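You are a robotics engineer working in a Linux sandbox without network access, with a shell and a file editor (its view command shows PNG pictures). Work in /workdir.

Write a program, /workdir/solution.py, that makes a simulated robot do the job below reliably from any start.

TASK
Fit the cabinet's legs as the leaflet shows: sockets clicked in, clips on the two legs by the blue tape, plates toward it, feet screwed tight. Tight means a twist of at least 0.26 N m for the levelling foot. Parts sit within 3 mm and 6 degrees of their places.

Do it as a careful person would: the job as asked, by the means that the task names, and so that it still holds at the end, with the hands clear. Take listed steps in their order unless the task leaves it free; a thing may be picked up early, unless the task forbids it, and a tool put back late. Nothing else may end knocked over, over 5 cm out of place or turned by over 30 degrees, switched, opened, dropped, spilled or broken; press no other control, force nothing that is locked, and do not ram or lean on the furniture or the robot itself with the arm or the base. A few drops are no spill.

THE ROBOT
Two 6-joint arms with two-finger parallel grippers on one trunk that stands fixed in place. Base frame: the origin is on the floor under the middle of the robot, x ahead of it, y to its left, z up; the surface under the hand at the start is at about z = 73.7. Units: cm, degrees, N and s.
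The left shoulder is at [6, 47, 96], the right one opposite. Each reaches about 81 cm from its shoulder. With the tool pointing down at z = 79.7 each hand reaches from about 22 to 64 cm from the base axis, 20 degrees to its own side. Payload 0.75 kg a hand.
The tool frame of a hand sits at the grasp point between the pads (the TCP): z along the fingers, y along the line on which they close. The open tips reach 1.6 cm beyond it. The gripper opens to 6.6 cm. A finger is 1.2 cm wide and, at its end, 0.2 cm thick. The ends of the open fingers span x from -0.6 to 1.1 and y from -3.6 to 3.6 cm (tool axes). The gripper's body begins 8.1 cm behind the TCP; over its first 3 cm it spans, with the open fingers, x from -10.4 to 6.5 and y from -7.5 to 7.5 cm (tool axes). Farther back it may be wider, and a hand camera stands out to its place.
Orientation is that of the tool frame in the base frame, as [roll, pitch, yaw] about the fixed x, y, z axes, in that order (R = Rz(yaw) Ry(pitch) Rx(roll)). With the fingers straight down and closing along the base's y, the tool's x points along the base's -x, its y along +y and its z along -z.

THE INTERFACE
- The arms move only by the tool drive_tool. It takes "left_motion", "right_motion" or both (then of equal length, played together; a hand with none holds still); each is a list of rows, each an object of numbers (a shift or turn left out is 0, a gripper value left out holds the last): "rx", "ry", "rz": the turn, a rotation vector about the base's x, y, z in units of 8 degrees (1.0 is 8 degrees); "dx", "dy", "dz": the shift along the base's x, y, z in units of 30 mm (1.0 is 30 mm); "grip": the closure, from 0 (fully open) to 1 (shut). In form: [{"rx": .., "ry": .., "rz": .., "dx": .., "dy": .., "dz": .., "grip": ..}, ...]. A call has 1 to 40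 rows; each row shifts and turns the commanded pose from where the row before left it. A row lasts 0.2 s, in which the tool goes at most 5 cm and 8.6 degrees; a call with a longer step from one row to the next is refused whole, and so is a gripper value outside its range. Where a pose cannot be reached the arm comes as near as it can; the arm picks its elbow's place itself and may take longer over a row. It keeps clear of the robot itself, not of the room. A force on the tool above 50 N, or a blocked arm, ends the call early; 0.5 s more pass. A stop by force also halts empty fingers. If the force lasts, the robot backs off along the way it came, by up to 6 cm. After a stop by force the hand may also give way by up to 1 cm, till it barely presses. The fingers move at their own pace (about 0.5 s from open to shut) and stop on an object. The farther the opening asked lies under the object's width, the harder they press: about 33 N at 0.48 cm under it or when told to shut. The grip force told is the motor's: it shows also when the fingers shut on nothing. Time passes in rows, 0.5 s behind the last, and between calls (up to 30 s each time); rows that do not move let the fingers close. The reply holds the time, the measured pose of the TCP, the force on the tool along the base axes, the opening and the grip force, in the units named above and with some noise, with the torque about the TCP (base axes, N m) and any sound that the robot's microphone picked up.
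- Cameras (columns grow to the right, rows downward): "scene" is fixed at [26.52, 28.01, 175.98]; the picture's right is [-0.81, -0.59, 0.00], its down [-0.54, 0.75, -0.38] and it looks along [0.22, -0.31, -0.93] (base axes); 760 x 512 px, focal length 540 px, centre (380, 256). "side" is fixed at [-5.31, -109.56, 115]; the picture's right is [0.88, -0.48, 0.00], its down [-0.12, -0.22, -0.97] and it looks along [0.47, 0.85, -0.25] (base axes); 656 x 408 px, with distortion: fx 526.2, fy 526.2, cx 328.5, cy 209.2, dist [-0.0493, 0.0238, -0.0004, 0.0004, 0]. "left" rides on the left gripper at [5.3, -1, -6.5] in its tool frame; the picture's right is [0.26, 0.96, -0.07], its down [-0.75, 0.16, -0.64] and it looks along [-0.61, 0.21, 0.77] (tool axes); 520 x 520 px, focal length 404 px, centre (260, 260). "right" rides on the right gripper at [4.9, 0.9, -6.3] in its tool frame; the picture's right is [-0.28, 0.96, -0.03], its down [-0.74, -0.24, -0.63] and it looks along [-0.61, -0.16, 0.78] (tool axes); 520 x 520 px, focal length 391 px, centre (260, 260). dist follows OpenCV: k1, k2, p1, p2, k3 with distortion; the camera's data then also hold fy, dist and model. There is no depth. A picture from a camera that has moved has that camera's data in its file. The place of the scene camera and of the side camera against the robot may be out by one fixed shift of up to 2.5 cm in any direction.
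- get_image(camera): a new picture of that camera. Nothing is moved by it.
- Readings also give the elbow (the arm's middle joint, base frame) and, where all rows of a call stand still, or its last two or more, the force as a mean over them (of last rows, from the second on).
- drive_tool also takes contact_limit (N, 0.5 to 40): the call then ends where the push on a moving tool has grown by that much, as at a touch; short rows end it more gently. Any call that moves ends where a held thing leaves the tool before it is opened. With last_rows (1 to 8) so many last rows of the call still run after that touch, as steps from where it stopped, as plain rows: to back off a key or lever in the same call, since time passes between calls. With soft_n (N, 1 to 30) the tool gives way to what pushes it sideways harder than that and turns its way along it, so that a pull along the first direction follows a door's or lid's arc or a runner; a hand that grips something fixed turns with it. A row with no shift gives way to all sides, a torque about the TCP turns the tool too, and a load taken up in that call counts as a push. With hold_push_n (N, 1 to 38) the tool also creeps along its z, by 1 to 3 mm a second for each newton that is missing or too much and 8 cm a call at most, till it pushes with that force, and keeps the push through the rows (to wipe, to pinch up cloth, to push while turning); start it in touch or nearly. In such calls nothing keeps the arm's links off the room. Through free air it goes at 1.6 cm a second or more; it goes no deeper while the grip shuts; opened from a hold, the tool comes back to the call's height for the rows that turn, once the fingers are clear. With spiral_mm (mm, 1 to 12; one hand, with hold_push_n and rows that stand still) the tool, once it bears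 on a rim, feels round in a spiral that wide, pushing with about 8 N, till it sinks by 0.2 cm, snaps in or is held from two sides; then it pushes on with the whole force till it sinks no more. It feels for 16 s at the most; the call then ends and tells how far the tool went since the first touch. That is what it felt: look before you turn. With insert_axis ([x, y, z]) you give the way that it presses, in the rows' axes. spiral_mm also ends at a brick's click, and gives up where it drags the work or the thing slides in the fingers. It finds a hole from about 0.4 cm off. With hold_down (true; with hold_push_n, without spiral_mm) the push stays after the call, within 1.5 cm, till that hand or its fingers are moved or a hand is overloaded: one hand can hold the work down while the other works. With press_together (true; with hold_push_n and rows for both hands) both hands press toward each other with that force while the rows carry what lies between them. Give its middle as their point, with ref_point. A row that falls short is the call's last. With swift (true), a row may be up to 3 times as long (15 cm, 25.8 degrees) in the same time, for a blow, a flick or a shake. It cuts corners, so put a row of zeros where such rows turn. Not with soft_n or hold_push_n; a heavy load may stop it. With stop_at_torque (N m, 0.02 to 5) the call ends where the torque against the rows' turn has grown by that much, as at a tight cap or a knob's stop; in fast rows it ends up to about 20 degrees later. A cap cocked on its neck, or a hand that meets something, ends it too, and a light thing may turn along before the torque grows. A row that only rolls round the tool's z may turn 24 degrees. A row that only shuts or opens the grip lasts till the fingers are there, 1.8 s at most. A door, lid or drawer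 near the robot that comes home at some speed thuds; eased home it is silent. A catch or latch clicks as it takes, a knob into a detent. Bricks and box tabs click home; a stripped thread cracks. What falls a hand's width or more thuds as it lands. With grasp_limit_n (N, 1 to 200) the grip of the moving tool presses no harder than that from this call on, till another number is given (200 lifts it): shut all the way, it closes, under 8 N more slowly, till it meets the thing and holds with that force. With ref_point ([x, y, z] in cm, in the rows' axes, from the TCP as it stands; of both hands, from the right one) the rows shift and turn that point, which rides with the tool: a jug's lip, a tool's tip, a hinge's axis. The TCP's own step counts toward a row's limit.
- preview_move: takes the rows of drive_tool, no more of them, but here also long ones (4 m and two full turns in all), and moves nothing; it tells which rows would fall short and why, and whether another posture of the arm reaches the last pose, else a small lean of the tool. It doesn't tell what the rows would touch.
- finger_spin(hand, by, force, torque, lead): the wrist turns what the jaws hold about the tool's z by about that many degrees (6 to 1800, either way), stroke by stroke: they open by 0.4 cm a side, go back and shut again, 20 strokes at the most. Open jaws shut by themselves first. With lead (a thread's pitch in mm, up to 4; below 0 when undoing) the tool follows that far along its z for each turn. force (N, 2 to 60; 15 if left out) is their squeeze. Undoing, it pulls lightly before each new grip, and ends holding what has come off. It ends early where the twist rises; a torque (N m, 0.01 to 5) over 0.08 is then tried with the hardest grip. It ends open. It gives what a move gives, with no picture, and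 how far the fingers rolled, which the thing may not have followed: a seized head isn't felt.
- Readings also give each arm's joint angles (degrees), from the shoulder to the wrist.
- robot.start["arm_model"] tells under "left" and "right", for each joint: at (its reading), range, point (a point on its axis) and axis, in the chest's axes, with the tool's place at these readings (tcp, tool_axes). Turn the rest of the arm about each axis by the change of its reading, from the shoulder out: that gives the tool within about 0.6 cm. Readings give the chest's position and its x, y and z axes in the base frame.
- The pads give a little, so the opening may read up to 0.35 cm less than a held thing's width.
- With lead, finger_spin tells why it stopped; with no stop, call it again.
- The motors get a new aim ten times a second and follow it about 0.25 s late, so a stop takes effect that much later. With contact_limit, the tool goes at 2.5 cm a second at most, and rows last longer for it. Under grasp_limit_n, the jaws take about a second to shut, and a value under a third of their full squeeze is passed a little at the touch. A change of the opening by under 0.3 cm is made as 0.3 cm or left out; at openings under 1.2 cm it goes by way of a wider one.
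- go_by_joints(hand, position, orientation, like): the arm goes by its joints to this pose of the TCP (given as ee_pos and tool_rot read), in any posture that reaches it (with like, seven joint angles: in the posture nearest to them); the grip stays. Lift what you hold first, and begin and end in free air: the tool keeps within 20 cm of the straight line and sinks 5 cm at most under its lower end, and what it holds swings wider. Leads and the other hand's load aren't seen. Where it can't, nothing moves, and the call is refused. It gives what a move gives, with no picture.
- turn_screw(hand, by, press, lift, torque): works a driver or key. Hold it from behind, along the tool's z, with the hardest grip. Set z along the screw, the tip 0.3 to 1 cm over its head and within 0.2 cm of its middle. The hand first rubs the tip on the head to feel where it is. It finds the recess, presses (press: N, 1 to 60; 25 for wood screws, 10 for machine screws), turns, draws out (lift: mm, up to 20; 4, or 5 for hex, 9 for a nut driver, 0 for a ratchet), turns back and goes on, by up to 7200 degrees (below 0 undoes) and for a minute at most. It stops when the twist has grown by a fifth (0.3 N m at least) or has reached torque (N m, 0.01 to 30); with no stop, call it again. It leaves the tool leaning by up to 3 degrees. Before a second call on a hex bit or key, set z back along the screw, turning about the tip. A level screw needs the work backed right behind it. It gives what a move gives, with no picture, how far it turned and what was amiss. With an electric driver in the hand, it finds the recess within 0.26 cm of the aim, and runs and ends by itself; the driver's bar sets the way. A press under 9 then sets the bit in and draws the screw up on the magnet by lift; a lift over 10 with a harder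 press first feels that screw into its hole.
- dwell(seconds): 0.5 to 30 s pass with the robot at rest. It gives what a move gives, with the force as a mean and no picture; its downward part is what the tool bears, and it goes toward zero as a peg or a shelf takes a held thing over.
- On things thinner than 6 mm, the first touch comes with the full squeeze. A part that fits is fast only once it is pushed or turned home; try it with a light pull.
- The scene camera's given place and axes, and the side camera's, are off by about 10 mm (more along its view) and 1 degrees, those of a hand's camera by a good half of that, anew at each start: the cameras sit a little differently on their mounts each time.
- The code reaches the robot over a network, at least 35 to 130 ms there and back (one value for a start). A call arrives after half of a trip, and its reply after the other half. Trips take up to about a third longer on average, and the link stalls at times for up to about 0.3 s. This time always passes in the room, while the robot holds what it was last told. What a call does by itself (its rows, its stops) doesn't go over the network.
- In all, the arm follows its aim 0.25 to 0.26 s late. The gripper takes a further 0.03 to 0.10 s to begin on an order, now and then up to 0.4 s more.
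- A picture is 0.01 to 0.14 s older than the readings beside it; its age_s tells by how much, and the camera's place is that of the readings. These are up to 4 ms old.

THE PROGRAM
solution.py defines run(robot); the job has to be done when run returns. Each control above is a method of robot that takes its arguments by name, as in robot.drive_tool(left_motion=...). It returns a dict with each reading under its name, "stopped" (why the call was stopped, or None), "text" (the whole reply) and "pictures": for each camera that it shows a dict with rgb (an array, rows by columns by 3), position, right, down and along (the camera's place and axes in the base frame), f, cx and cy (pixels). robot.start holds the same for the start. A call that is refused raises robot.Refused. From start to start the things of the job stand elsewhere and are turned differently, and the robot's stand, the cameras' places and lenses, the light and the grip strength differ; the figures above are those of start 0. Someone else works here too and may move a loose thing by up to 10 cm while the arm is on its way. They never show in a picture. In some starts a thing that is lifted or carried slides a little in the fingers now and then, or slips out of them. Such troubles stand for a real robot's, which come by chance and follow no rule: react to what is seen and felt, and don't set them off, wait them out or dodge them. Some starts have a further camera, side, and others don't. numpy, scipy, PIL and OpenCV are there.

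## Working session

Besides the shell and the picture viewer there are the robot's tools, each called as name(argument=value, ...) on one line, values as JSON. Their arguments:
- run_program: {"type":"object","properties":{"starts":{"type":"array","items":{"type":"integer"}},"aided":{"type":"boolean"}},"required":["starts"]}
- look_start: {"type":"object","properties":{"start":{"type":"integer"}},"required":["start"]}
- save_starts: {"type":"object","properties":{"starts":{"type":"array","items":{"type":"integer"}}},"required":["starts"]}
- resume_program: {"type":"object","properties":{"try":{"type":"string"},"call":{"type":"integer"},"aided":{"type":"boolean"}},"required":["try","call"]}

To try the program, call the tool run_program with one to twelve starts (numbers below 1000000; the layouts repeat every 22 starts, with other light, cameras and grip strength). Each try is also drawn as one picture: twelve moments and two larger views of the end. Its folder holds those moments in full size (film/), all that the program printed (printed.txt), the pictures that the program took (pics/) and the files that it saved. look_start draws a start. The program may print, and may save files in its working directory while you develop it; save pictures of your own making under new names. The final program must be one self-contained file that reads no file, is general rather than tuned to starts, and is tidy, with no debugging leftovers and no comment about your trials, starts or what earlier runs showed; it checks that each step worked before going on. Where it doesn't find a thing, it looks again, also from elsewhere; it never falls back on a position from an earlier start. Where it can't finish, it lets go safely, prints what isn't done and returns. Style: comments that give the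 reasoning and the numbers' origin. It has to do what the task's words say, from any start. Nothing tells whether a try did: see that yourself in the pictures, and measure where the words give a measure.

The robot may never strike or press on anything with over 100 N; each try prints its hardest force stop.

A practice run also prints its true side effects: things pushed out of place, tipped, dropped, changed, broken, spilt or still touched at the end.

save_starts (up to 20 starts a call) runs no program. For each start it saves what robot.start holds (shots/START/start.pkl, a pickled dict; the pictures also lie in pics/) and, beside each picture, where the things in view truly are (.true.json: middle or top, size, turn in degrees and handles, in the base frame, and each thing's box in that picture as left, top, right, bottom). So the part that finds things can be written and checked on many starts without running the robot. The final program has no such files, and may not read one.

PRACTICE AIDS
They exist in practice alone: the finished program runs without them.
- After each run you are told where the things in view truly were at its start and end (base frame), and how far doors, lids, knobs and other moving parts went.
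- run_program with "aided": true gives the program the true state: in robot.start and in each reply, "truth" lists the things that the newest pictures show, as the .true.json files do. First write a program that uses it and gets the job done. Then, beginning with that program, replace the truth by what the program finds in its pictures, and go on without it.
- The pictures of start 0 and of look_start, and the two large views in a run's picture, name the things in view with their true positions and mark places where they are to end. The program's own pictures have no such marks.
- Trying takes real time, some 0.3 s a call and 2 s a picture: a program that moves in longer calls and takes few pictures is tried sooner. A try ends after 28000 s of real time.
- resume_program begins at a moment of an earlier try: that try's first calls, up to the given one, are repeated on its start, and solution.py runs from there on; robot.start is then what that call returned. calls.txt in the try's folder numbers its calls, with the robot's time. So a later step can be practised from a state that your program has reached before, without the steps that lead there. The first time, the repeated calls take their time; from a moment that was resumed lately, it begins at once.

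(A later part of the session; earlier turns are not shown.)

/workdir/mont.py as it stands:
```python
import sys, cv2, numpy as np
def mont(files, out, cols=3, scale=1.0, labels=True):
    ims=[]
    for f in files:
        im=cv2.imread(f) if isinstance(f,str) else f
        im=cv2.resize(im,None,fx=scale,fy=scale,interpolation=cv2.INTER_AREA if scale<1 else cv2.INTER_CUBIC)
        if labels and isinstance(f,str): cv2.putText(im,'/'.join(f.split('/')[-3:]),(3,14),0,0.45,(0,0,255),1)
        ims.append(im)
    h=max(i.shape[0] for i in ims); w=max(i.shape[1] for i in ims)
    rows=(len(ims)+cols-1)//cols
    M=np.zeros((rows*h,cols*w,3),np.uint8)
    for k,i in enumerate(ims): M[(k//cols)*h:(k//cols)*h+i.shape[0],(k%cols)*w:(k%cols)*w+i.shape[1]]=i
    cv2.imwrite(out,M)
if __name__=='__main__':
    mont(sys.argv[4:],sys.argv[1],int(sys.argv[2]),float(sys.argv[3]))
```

```bash
cd /workdir; ls -R runs/003_start0 | head -60; grep -v "^{'name" runs/003_start0/printed.txt | cut -c1-220; grep "^{'name" runs/003_start0/printed.txt | head -3
```

```text
runs/003_start0:
calls.txt
film
film.png
p_001_left_.pkl
p_002_left_.pkl
p_003_left_.pkl
p_004_left_.pkl
p_005_left_.pkl
p_006_left_.pkl
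p_007_left_.pkl
p_008_right_.pkl
p_009_scene_.pkl
pics
printed.txt
solution.py

runs/003_start0/film:
00_0s.png
01_5s.png
02_10s.png
03_15s.png
04_21s.png
05_26s.png
06_37s.png
07_43s.png
08_48s.png
09_54s.png
10_57s.png
11_57s.png

runs/003_start0/pics:
000_left.json
000_left.png
000_right.json
000_right.png
000_scene.json
000_scene.png
000_side.json
000_side.png
007_left.json
007_left.png
009_left.json
009_left.png
012_left.json
012_left.png
014_left.json
014_left.png
017_left.json
017_left.png
020_left.json
020_left.png
022_left.json
022_left.png
080_right.json
080_right.png
081_scene.json
081_scene.png
['Refused', 'start']
go [ 45  20 100] t 2.2 left [44.55, 20.34, 100.08] [-179.8, -0.4, -179.7] F [-9.7, 6.0, -2.5] T [0.1, 0.05, 0.11] gap 6.6 0.0 [34.5, 22.5, 0.0, 70.1, 0.4, 87.6, 34.7] None []
t: 2.2
left_ee_pos: [44.55, 20.34, 100.08]
left_tool_rot: [-179.8, -0.4, -179.7]
left_force: [-9.7, 6.0, -2.5]
left_torque: [0.1, 0.05, 0.11]
left_finger_gap: 6.6
left_grasp_force: 0.0
left_joint angles: [34.5, 22.5, 0.0, 70.1, 0.4, 87.6, 34.7]
left_elbow: [20.0, 37.41, 121.4]
right_ee_pos: [46.75, -33.39, 97.85]
right_tool_rot: [-179.6, -1.0, -179.9]
right_force: [3.2, 0.8, 0.9]
right_torque: [0.01, 0.11, -0.01]
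right_finger_gap: 6.6
right_grasp_force: 0.1
right_joint angles: [18.5, 15.7, 0.0, 84.8, -0.1, 80.6, 18.4]
right_elbow: [19.1, -42.61, 123.3]
left joints allow a turn about the tool's z of: [210.0, -140.0]
chest position: [0.01, 0.0, 96.01]
chest axes: [[1.0, 0.0, 0.0], [0.0, 1.0, 0.0], [0.0, 0.0, 1.0]]
1.2527568340301514
 t 3.2 left [44.56, 20.31, 100.07] [-179.7, -0.4, -179.8] F [-8.7, 5.4, -1.8] T [0.14, 0.04, 0.12] gap 6.6 0.0 [34.5, 22.6, 0.0, 70.1, 0.5, 87.6, 34.6] None []
 t 4.2 left [44.56, 20.31, 100.07] [-179.7, -0.4, -179.8] F [-8.3, 5.3, -2.5] T [0.13, 0.06, 0.11] gap 6.6 0.1 [34.5, 22.6, 0.0, 70.1, 0.5, 87.6, 34.6] None []
 t 5.2 left [44.56, 20.31, 100.07] [-179.7, -0.4, -179.8] F [-8.7, 6.1, -2.7] T [0.13, 0.04, 0.12] gap 6.6 0.0 [34.5, 22.6, 0.0, 70.1, 0.5, 87.6, 34.6] None []
go [62  3 98] t 6.8 left [53.96, 11.39, 98.75] [-179.7, 12.8, 179.9] F [-10.2, 8.9, -2.2] T [-0.08, -0.02, -0.08] gap 6.6 0.1 [39.2, 52.9, 0.0, 19.9, -7.8, 97.0, 37.4] None []
taken dict_keys(['stopped', 'text', 'taken', 'truth', 'pictures'])
0.44245219230651855
go [ 62 -10  98] t 7.6 left [54.09, 11.3, 98.7] [-179.7, 12.9, -179.8] F [-6.4, 5.2, -0.9] T [-0.12, -0.05, -0.05] gap 6.6 0.1 [39.2, 55.0, 0.0, 15.8, -8.0, 98.9, 37.4] None []
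go [60.4 39.2 90. ] t 10.3 left [59.94, 39.03, 90.1] [-179.9, 0.0, -166.9] F [-14.0, 2.6, -0.6] T [0.03, -0.11, 0.12] gap 6.6 0.0 [8.4, 42.9, 0.0, 54.5, 0.1, 82.6, 21.4] None []
go [60.4 39.2 82. ] t 11.6 left [60.57, 38.93, 82.2] [-179.6, 0.5, -167.3] F [0.4, -1.2, 3.0] T [0.11, 0.07, 0.09] gap 6.6 0.0 [8.4, 48.5, 0.0, 59.5, 0.2, 71.4, 21.0] None []
go [44.6 37.3 82. ] t 13.5 left [44.56, 37.91, 81.45] [-179.9, -0.8, -179.7] F [8.1, -1.7, -4.1] T [0.07, 0.05, 0.09] gap 6.6 0.1 [13.1, 23.3, 0.0, 108.0, 0.4, 49.6, 13.1] None []
go [44.6 37.3 79. ] t 14.3 left [44.78, 37.22, 79.98] [-179.6, 0.9, 179.8] F [1.6, 0.0, 2.7] T [-0.04, 0.06, -0.05] gap 6.6 0.1 [14.1, 24.8, 0.0, 109.1, 0.3, 45.2, 13.6] None []
 t 15.4 left [44.69, 37.25, 79.82] [-179.6, 1.0, 179.8] F [1.6, -0.4, 2.2] T [-0.07, 0.12, -0.05] gap 3.29 0.0 [14.1, 24.9, 0.0, 109.3, 0.2, 44.8, 13.6] None []
 t 16.5 left [44.68, 37.25, 79.81] [-179.6, 1.0, 179.9] F [2.9, 0.4, 1.9] T [-0.02, 0.13, -0.05] gap 0.0 25.6 [14.1, 24.9, 0.0, 109.3, 0.2, 44.8, 13.7] None []
 t 17.8 left [44.66, 37.26, 79.8] [-179.6, 1.0, 180.0] F [2.3, -0.6, 1.2] T [-0.01, 0.1, 0.09] gap 6.57 0.1 [14.1, 24.9, 0.0, 109.3, 0.2, 44.8, 13.9] None []
+x t 18.5 left [44.66, 37.22, 79.8] [-179.6, 1.0, 179.9] F [-0.3, -0.2, 2.6] T [-0.03, 0.06, 0.01] gap 6.57 0.0 [14.1, 24.9, 0.0, 109.3, 0.2, 44.8, 13.9] None []
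+x t 19.3 left [44.62, 37.21, 79.74] [-179.6, 0.8, 179.9] F [-4.7, 1.9, 2.3] T [-0.07, -0.1, 0.02] gap 6.57 0.0 [14.2, 25.0, 0.0, 109.3, 0.2, 44.8, 13.8] None []
+x t 20.1 left [44.6, 37.21, 79.67] [-179.7, 0.6, 179.9] F [-7.4, 2.0, 1.9] T [-0.08, -0.09, 0.08] gap 6.57 0.0 [14.2, 25.2, 0.0, 109.2, 0.2, 45.1, 13.8] None []
+x t 20.9 left [44.77, 37.16, 79.69] [-179.7, 0.6, 179.9] F [-6.5, 3.0, 1.5] T [-0.08, -0.06, 0.04] gap 6.57 0.1 [14.2, 25.4, 0.0, 108.7, 0.2, 45.3, 13.8] None []
+x t 21.6 left [44.89, 37.13, 79.64] [-179.7, 0.6, 179.9] F [-8.1, 2.0, 1.6] T [-0.09, -0.11, 0.06] gap 6.57 0.1 [14.2, 25.6, 0.0, 108.4, 0.2, 45.3, 13.8] None []
+x t 22.4 left [44.99, 37.09, 79.64] [-179.7, 0.6, 179.9] F [-6.9, 2.7, 1.9] T [-0.08, -0.09, 0.07] gap 6.57 0.0 [14.2, 25.7, 0.0, 108.2, 0.2, 45.5, 13.8] None []
+x t 23.2 left [44.99, 37.09, 79.64] [-179.7, 0.6, 179.9] F [-7.8, 1.9, 1.0] T [-0.06, -0.11, 0.07] gap 6.57 0.1 [14.2, 25.7, 0.0, 108.1, 0.2, 45.5, 13.8] None []
+x t 24.0 left [45.17, 37.07, 79.65] [-179.7, 0.6, 179.9] F [-6.6, 2.5, 2.3] T [-0.08, -0.07, 0.07] gap 6.57 0.0 [14.2, 26.0, 0.0, 107.7, 0.2, 45.7, 13.8] None []
-x t 24.8 left [45.19, 37.06, 79.64] [-179.7, 0.6, 179.9] F [-1.4, 1.3, 1.2] T [-0.02, 0.07, 0.1] gap 6.57 0.0 [14.2, 26.1, 0.0, 107.6, 0.2, 45.7, 13.8] None []
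-x t 25.6 left [45.19, 37.06, 79.64] [-179.7, 0.6, 179.9] F [-2.0, 1.2, 2.2] T [-0.06, 0.09, 0.08] gap 6.57 0.2 [14.2, 26.1, 0.0, 107.6, 0.2, 45.7, 13.8] None []
-x t 26.4 left [45.24, 37.05, 79.64] [-179.7, 0.7, 179.9] F [4.3, -0.5, 1.5] T [-0.01, 0.1, 0.03] gap 6.57 0.0 [14.2, 26.1, 0.0, 107.6, 0.2, 45.6, 13.8] None []
-x t 27.1 left [44.99, 37.1, 79.47] [-179.7, 0.4, 179.9] F [5.6, -1.2, -0.2] T [-0.01, 0.08, 0.06] gap 6.57 0.0 [14.2, 26.1, 0.0, 108.1, 0.2, 45.4, 13.8] None []
-x t 27.9 left [44.91, 37.12, 79.4] [-179.8, 0.3, 179.9] F [5.1, -0.4, -1.5] T [-0.04, 0.09, 0.04] gap 6.57 0.0 [14.2, 26.1, 0.0, 108.2, 0.2, 45.3, 13.8] None []
-x t 28.7 left [44.69, 37.12, 79.28] [-179.8, 0.1, 179.8] F [7.4, -1.4, -2.5] T [-0.02, 0.08, -0.02] gap 6.57 0.1 [14.2, 26.1, 0.0, 108.5, 0.2, 45.3, 13.8] None []
-x t 29.5 left [44.6, 37.14, 79.23] [-179.8, 0.1, 179.8] F [7.1, -1.2, -2.9] T [-0.02, 0.1, 0.05] gap 6.57 0.1 [14.2, 26.1, 0.0, 108.7, 0.2, 45.2, 13.8] None []
-x t 30.3 left [44.46, 37.17, 79.12] [-179.9, -0.1, 179.8] F [8.5, -1.6, -4.7] T [-0.01, 0.11, 0.03] gap 6.57 0.0 [14.3, 26.1, 0.0, 109.0, 0.2, 45.0, 13.9] None []
+y t 31.1 left [44.42, 37.17, 79.12] [-179.9, -0.1, 179.8] F [8.0, -1.5, -3.2] T [0.01, 0.11, -0.01] gap 6.57 0.0 [14.3, 26.0, 0.0, 109.1, 0.2, 45.0, 13.9] None []
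+y t 31.8 left [44.44, 37.17, 79.16] [-179.9, 0.0, 179.8] F [6.9, -2.3, -5.3] T [-0.07, 0.03, 0.07] gap 6.57 0.0 [14.3, 26.0, 0.0, 109.1, 0.2, 45.0, 13.8] None []
+y t 32.6 left [44.34, 37.19, 79.09] [-179.9, -0.1, 179.8] F [7.5, -1.5, -4.9] T [-0.01, 0.14, 0.13] gap 6.57 0.0 [14.3, 26.0, 0.0, 109.3, 0.2, 44.8, 13.8] None []
+y t 33.4 left [44.25, 37.21, 79.06] [-179.9, -0.1, 179.7] F [7.8, -2.2, -3.7] T [-0.03, 0.12, 0.15] gap 6.57 0.0 [14.3, 25.9, 0.0, 109.6, 0.2, 44.7, 13.8] None []
+y t 34.2 left [44.23, 37.22, 79.1] [-179.9, 0.0, 179.6] F [7.8, -2.9, -5.2] T [-0.04, 0.06, 0.17] gap 6.57 0.1 [14.3, 25.8, 0.0, 109.6, 0.2, 44.7, 13.7] None []
+y t 35.0 left [44.19, 37.33, 79.07] [-179.9, -0.1, 179.5] F [8.0, -3.4, -3.8] T [-0.01, 0.11, 0.14] gap 6.57 0.2 [14.2, 25.7, 0.0, 109.7, 0.2, 44.6, 13.4] None []
+y t 35.8 left [44.2, 37.34, 79.08] [-179.9, -0.1, 179.5] F [6.8, -3.1, -4.7] T [-0.04, -0.07, 0.16] gap 6.57 0.0 [14.1, 25.7, 0.0, 109.7, 0.2, 44.6, 13.4] None []
+y t 36.5 left [44.2, 37.34, 79.08] [-179.9, -0.1, 179.5] F [7.2, -2.4, -5.0] T [-0.03, -0.03, 0.15] gap 6.57 0.1 [14.1, 25.7, 0.0, 109.7, 0.2, 44.6, 13.4] None []
-y t 37.3 left [44.2, 37.34, 79.08] [-179.9, -0.1, 179.5] F [6.6, -2.8, -5.5] T [-0.07, -0.02, 0.15] gap 6.57 0.1 [14.1, 25.7, 0.0, 109.7, 0.2, 44.6, 13.4] None []
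-y t 38.1 left [44.18, 37.35, 79.08] [-179.9, -0.1, 179.5] F [3.7, -1.7, -4.6] T [-0.08, -0.13, 0.14] gap 6.57 0.0 [14.1, 25.7, 0.0, 109.7, 0.2, 44.7, 13.4] None []
-y t 38.9 left [44.16, 37.35, 79.08] [-179.9, -0.2, 179.5] F [1.7, -0.7, -3.5] T [-0.04, -0.13, 0.1] gap 6.57 0.0 [14.1, 25.7, 0.0, 109.7, 0.2, 44.7, 13.4] None []
-y t 39.7 left [44.16, 37.35, 79.08] [-179.9, -0.2, 179.5] F [2.4, -0.5, -4.7] T [-0.07, -0.09, -0.02] gap 6.57 0.0 [14.1, 25.7, 0.0, 109.7, 0.2, 44.7, 13.4] None []
-y t 40.5 left [44.17, 37.33, 79.08] [-179.9, -0.3, 179.5] F [0.6, -0.4, -3.7] T [-0.04, -0.08, -0.02] gap 6.57 0.0 [14.1, 25.7, 0.0, 109.7, 0.2, 44.8, 13.4] None []
-y t 41.3 left [44.15, 37.33, 79.08] [-179.9, -0.3, 179.5] F [-0.3, 0.3, -3.2] T [-0.07, -0.14, -0.06] gap 6.57 0.0 [14.1, 25.7, 0.0, 109.7, 0.2, 44.9, 13.4] None []
-y t 42.1 left [44.15, 37.22, 79.12] [-179.9, -0.3, 179.6] F [-1.9, 2.2, -3.3] T [-0.08, -0.09, -0.05] gap 6.57 0.0 [14.3, 25.7, 0.0, 109.6, 0.2, 44.9, 13.7] None []
-y t 42.9 left [44.12, 37.19, 79.12] [-179.9, -0.3, 179.6] F [-2.7, 1.3, -3.0] T [-0.06, -0.09, -0.06] gap 6.57 0.2 [14.4, 25.7, 0.0, 109.6, 0.2, 45.0, 13.8] None []
+z t 43.6 left [44.09, 37.15, 79.13] [180.0, -0.4, 179.7] F [0.4, 0.7, -4.4] T [-0.08, -0.08, -0.04] gap 6.57 0.2 [14.5, 25.7, 0.0, 109.6, 0.1, 45.1, 14.0] None []
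+z t 44.4 left [44.09, 37.14, 79.13] [179.9, -0.4, 179.7] F [0.9, 1.0, -5.3] T [-0.06, 0.01, -0.06] gap 6.57 0.0 [14.5, 25.7, 0.0, 109.6, 0.0, 45.1, 14.2] None []
+z t 45.2 left [44.05, 37.15, 79.13] [179.9, -0.5, 179.7] F [-0.9, 1.6, -4.7] T [-0.12, -0.08, -0.02] gap 6.57 0.1 [14.5, 25.7, 0.0, 109.6, 0.0, 45.2, 14.2] None []
+z t 46.0 left [44.04, 37.15, 79.2] [179.9, -0.5, 179.7] F [1.4, 0.1, -5.3] T [-0.05, -0.12, -0.04] gap 6.57 0.0 [14.5, 25.6, 0.0, 109.6, 0.0, 45.3, 14.2] None []
+z t 46.8 left [44.03, 37.14, 79.29] [179.9, -0.5, 179.7] F [0.6, 0.9, -5.5] T [-0.08, -0.1, -0.07] gap 6.57 0.0 [14.5, 25.5, 0.0, 109.6, 0.0, 45.4, 14.2] None []
+z t 47.6 left [44.06, 37.11, 79.34] [179.9, -0.5, 179.7] F [0.6, 1.4, -4.6] T [-0.05, -0.06, -0.04] gap 6.57 0.1 [14.6, 25.5, 0.0, 109.5, 0.0, 45.6, 14.2] None []
+z t 48.4 left [44.13, 37.09, 79.49] [179.9, -0.5, 179.7] F [-0.8, 0.8, -5.0] T [-0.02, -0.09, -0.04] gap 6.57 0.0 [14.6, 25.4, 0.0, 109.3, 0.0, 45.9, 14.2] None []
+z t 49.1 left [44.17, 37.05, 79.64] [179.9, -0.4, 179.7] F [2.8, -0.1, -6.1] T [-0.04, -0.08, -0.02] gap 6.57 0.1 [14.6, 25.2, 0.0, 109.3, 0.0, 46.0, 14.2] None []
-z t 49.9 left [44.16, 37.06, 79.66] [179.9, -0.4, 179.7] F [0.6, -0.4, -3.4] T [-0.04, 0.03, 0.02] gap 6.57 0.0 [14.6, 25.1, 0.0, 109.3, 0.0, 46.0, 14.2] None []
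-z t 50.7 left [44.21, 37.04, 79.66] [180.0, -0.2, 179.7] F [3.9, -0.3, -4.0] T [-0.02, 0.15, 0.05] gap 6.57 0.0 [14.6, 25.1, 0.0, 109.3, 0.0, 45.8, 14.2] None []
-z t 51.5 left [44.25, 37.04, 79.66] [180.0, 0.0, 179.7] F [3.2, -0.8, -3.3] T [-0.06, 0.11, 0.07] gap 6.57 0.0 [14.6, 25.1, 0.0, 109.3, 0.0, 45.7, 14.2] None []
-z t 52.3 left [44.3, 37.03, 79.66] [180.0, 0.1, 179.7] F [0.7, 0.2, -2.4] T [-0.06, 0.05, 0.0] gap 6.57 0.1 [14.6, 25.1, 0.0, 109.3, 0.0, 45.5, 14.2] None []
-z t 53.1 left [44.33, 37.02, 79.68] [-179.9, 0.2, 179.7] F [1.3, 0.7, -1.5] T [0.0, 0.14, 0.04] gap 6.57 0.0 [14.6, 25.1, 0.0, 109.3, 0.0, 45.4, 14.2] None []
-z t 53.9 left [44.39, 37.0, 79.66] [-179.9, 0.4, 179.7] F [1.2, 0.0, -0.2] T [-0.02, 0.11, -0.03] gap 6.57 0.1 [14.6, 25.1, 0.0, 109.3, 0.0, 45.2, 14.2] None []
-z t 54.6 left [44.46, 36.98, 79.66] [-179.9, 0.5, 179.7] F [3.6, -1.2, -0.3] T [0.01, 0.14, 0.02] gap 6.57 0.1 [14.6, 25.1, 0.0, 109.3, 0.0, 45.1, 14.2] None []
-z t 55.4 left [44.49, 36.97, 79.66] [-179.8, 0.6, 179.7] F [-1.0, 1.0, 1.7] T [-0.01, 0.14, -0.01] gap 6.57 0.0 [14.6, 25.1, 0.0, 109.3, 0.0, 45.0, 14.2] None []
go [ 34.9 -31.   87. ] t 57.2 right [35.19, -31.03, 87.09] [-179.7, -0.2, -179.8] F [7.5, 3.6, -1.4] T [0.0, 0.08, 0.06] gap 6.6 0.1 [28.8, 6.7, 0.0, 120.2, -0.2, 53.4, 28.7] None []
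{'name': 'cabinet floor panel', 'centre': [55.0, 3.6, 74.5], 'size': [35.3, 26.9, 1.7], 'yaw': -70.0, 'tilt': 0, 'foot_top_z': [73.7, 75.4]}
{'name': 'cabinet leg', 'centre': [34.9, -31.0, 78.4], 'size': [3.0, 3.0, 8.6], 'yaw': 90.0, 'tilt': 0, 'foot_top_z': [74.1, 82.7]}
{'name': 'kick board clip', 'centre': [44.6, 37.3, 74.5], 'size': [4.1, 4.6, 1.7], 'yaw': -89.0, 'tilt': 0, 'foot_top_z': [73.7, 75.4]}
```

View /workdir/runs/003_start0/film.png

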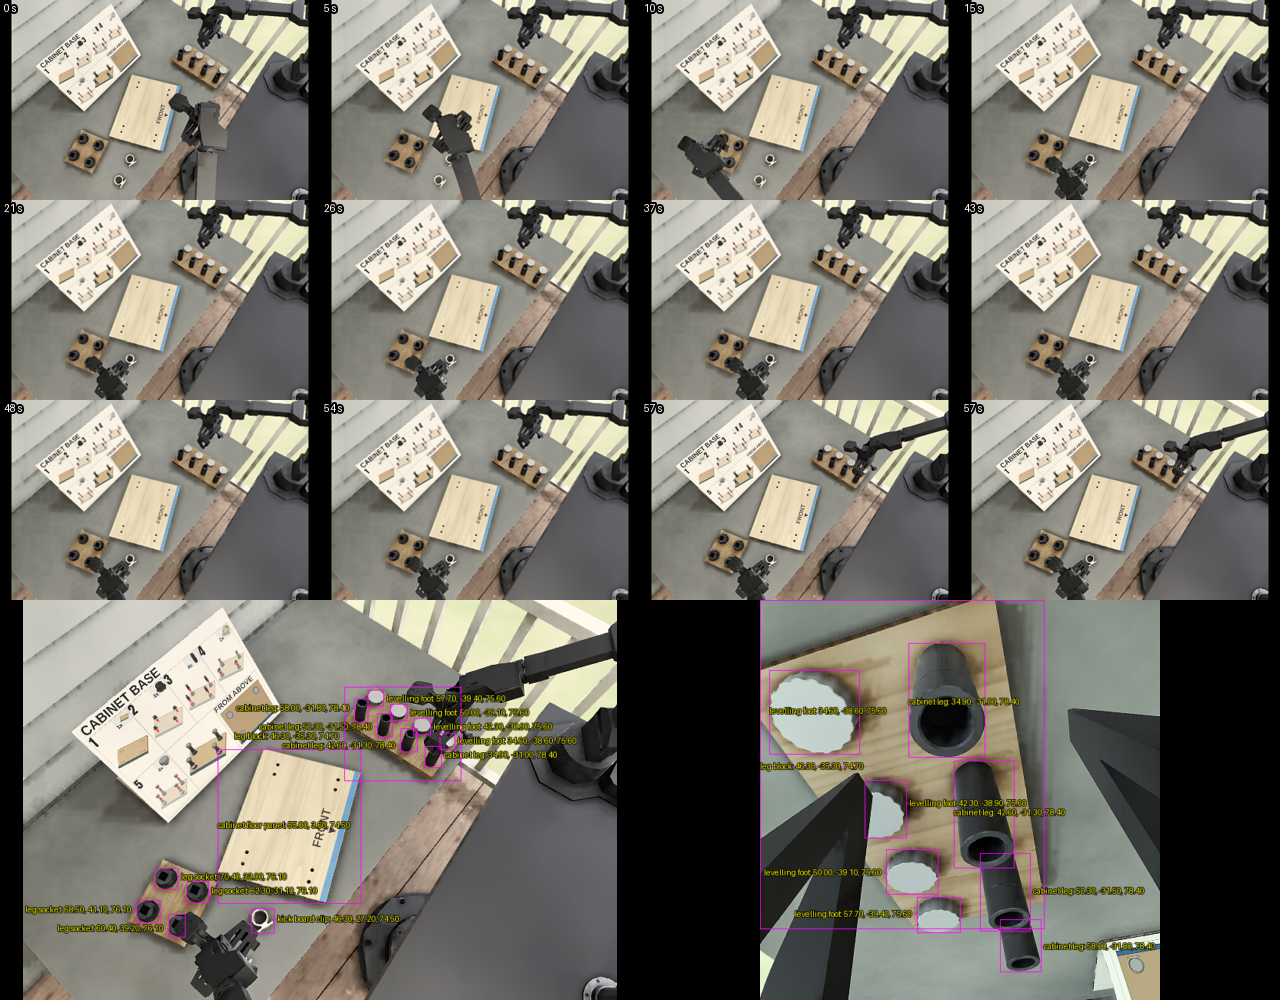

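```bash
cd /workdir; python3 mont.py v/a.png 3 1 runs/003_start0/pics/0{07,12,14,17,20,22}_left.png runs/003_start0/pics/080_right.png
```

```text
(no output)
```

View /workdir/v/a.png

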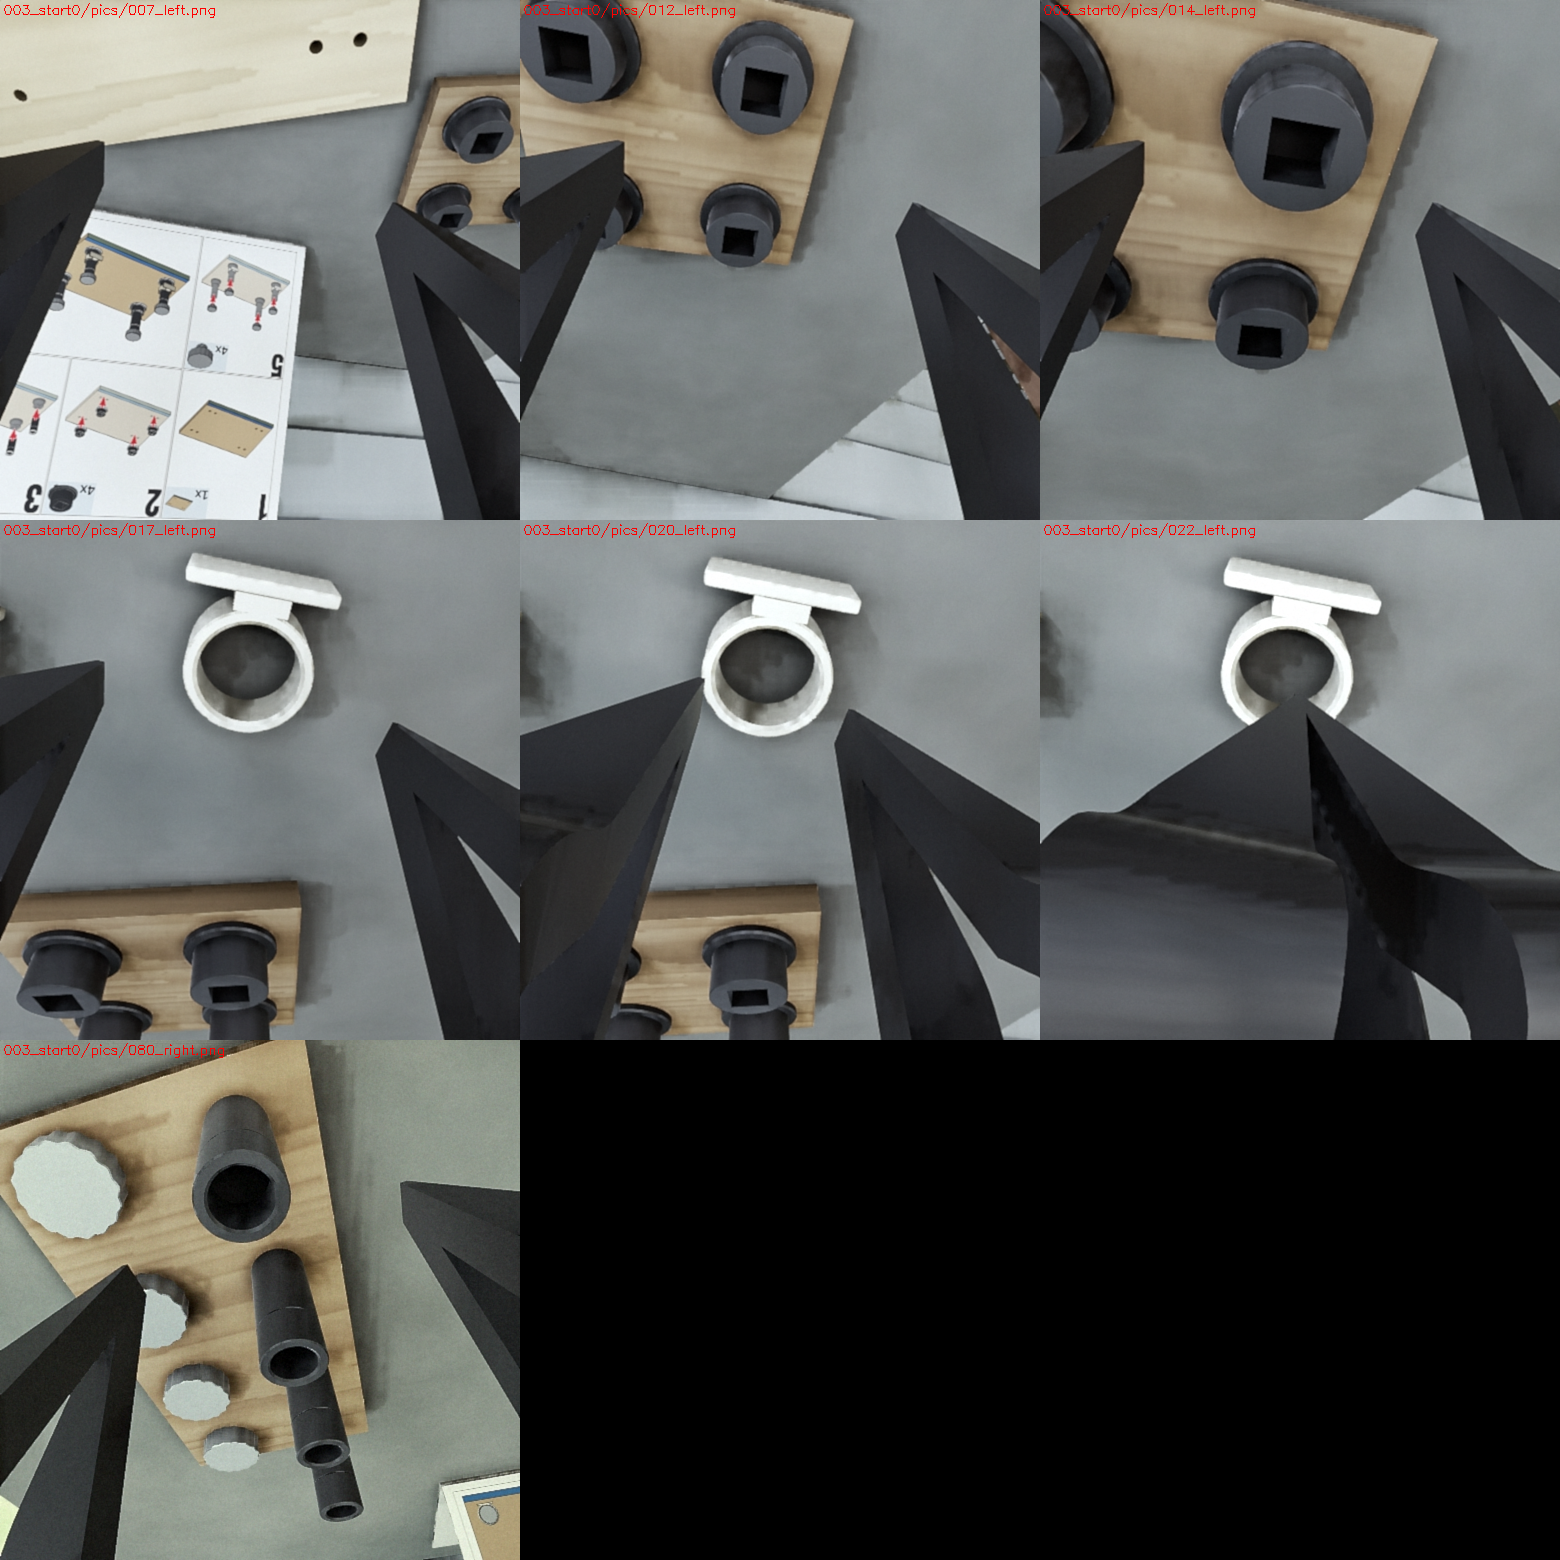

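```bash
cd /workdir; cat > tools.py <<'E'
import json,glob,pickle,numpy as np,cv2
from mont import mont
np.set_printoptions(precision=2,suppress=True,linewidth=170)
def truth(s):
    T={}
    for f in glob.glob(f'shots/{s}/pics/*.true.json'):
        for t in json.load(open(f))['things']:
            T[(t['name'],tuple(t.get('centre',t.get('top'))))]=t
    by={}
    for (n,c),t in T.items(): by.setdefault(n,[]).append(t)
    return by
def start(s): return pickle.load(open(f'shots/{s}/start.pkl','rb'))
def proj(p,P):
    d=np.asarray(P,float)-np.array(p['position']); z=d@np.array(p['along'])
    return np.stack([p['cx']+p['f']*(d@np.array(p['right']))/z,p['cy']+p['f']*(d@np.array(p['down']))/z],-1)
def loadpic(f):
    p=json.load(open(f.replace('.png','.json'))); p['rgb']=cv2.imread(f)[:,:,::-1].copy(); return p
E
python3 - <<'E'
from tools import *
ims=[]
for s in range(22):
    by=truth(s); p=start(s)['pictures']['scene']; pan=by['cabinet floor panel'][0]; z=pan['foot_top_z'][0]
    k=3.6
    X,Y=np.meshgrid(np.arange(100,20,-1/k),np.arange(70,-60,-1/k),indexing='ij')
    uv=proj(p,np.stack([X,Y,X*0+z],-1)).astype(np.float32)
    im=cv2.remap(p['rgb'][:,:,::-1],uv[...,0],uv[...,1],cv2.INTER_LINEAR)
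    px=lambda x,y:(int((70-y)*k),int((100-x)*k))
    for sy in (47,-47):
        for r,c in ((59,(0,255,0)),(69,(0,255,255)),(73,(0,0,255))): cv2.circle(im,px(6,sy),int(r*k),c,1)
    cv2.putText(im,str(s),(5,20),0,0.7,(0,0,255),2)
    ims.append(im)
    sc=pan['size'][0]/38; a=np.radians(pan['yaw']); u=np.array([np.cos(a),np.sin(a)]); v=np.array([-u[1],u[0]])
    out=[]
    for j in (-1,1):
      for i in (-1,1):
        q=np.array(pan['centre'][:2])+u*i*13.5*sc+v*j*9*sc
        out.append('%2.0f/%2.0f'%(np.hypot(*(q-[6,47])),np.hypot(*(q-[6,-47]))))
    D=lambda n,sy:sorted(int(round(np.hypot(t['centre'][0]-6,t['centre'][1]-sy))) for t in by[n])
    print(s,'NL NR FL FR',out,'sock',D('leg socket',47),'leg',D('cabinet leg',-47),'foot',D('levelling foot',-47),[n for n in by if n not in('leg socket','cabinet leg','levelling foot','cabinet floor panel','kick board clip','leg block')])
mont(ims[:12],'v/a.png',4); mont(ims[12:],'v/b.png',4)
E
```

```text
0 NL NR FL FR ['50/70', '74/58', '60/84', '80/74'] sock [55, 59, 63, 66] leg [33, 40, 47, 54] foot [30, 37, 45, 52] []
1 NL NR FL FR ['59/75', '66/50', '76/79', '82/56'] sock [53, 57, 61, 64] leg [40, 47, 55, 62] foot [38, 45, 53, 60] []
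2 NL NR FL FR ['54/77', '66/51', '72/83', '81/59'] sock [51, 52, 60, 61] leg [29, 37, 45, 53] foot [26, 35, 43, 51] []
3 NL NR FL FR ['45/79', '64/61', '59/90', '74/74'] sock [49, 53, 57, 60] leg [48, 52, 58, 63] foot [41, 47, 53, 59] []
4 NL NR FL FR ['51/75', '71/52', '68/85', '83/66'] sock [55, 56, 64, 65] leg [39, 46, 54, 62] foot [35, 44, 52, 60] []
5 NL NR FL FR ['48/85', '57/60', '65/90', '72/66'] sock [45, 46, 54, 54] leg [40, 47, 54, 62] foot [37, 44, 52, 60] []
6 NL NR FL FR ['45/76', '65/54', '60/85', '76/67'] sock [54, 57, 63, 65] leg [40, 46, 53, 60] foot [35, 42, 50, 58] []
7 NL NR FL FR ['56/75', '74/52', '74/86', '88/66'] sock [50, 54, 59, 63] leg [42, 48, 54, 61] foot [35, 42, 49, 57] []
8 NL NR FL FR ['53/79', '72/60', '68/91', '84/75'] sock [50, 52, 59, 60] leg [43, 51, 59, 66] foot [41, 49, 57, 65] []
9 NL NR FL FR ['44/72', '68/49', '59/83', '78/64'] sock [50, 52, 59, 61] leg [42, 50, 58, 66] foot [38, 46, 55, 63] []
10 NL NR FL FR ['50/75', '66/48', '68/82', '81/59'] sock [57, 59, 67, 68] leg [33, 41, 49, 58] foot [31, 39, 48, 57] []
11 NL NR FL FR ['45/81', '61/53', '64/88', '75/64'] sock [40, 42, 50, 51] leg [39, 48, 56, 65] foot [37, 46, 55, 63] []
12 NL NR FL FR ['46/76', '65/55', '61/86', '76/67'] sock [44, 47, 53, 55] leg [40, 48, 55, 63] foot [38, 45, 53, 61] []
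13 NL NR FL FR ['41/76', '62/51', '58/86', '75/64'] sock [46, 49, 56, 58] leg [37, 45, 53, 61] foot [33, 41, 50, 58] []
14 NL NR FL FR ['42/80', '59/57', '59/88', '71/67'] sock [52, 54, 61, 63] leg [50, 55, 60, 66] foot [44, 49, 55, 61] []
15 NL NR FL FR ['48/81', '59/56', '65/86', '73/63'] sock [56, 58, 65, 67] leg [43, 51, 58, 66] foot [41, 48, 56, 64] []
16 NL NR FL FR ['46/71', '73/56', '57/86', '80/75'] sock [43, 45, 53, 54] leg [38, 46, 55, 63] foot [36, 44, 53, 62] []
17 NL NR FL FR ['51/67', '73/49', '63/79', '82/64'] sock [58, 61, 67, 69] leg [31, 39, 46, 54] foot [30, 37, 45, 53] []
18 NL NR FL FR ['52/76', '70/53', '68/86', '83/67'] sock [54, 54, 63, 63] leg [44, 50, 57, 65] foot [39, 46, 54, 62] []
19 NL NR FL FR ['45/84', '60/59', '62/92', '74/71'] sock [40, 43, 48, 51] leg [41, 49, 57, 65] foot [39, 47, 55, 64] []
20 NL NR FL FR ['57/85', '58/59', '74/87', '75/62'] sock [55, 60, 63, 67] leg [43, 50, 56, 64] foot [39, 46, 53, 61] []
21 NL NR FL FR ['51/64', '73/45', '64/75', '83/59'] sock [60, 61, 69, 70] leg [34, 41, 48, 55] foot [30, 37, 45, 53] []
```

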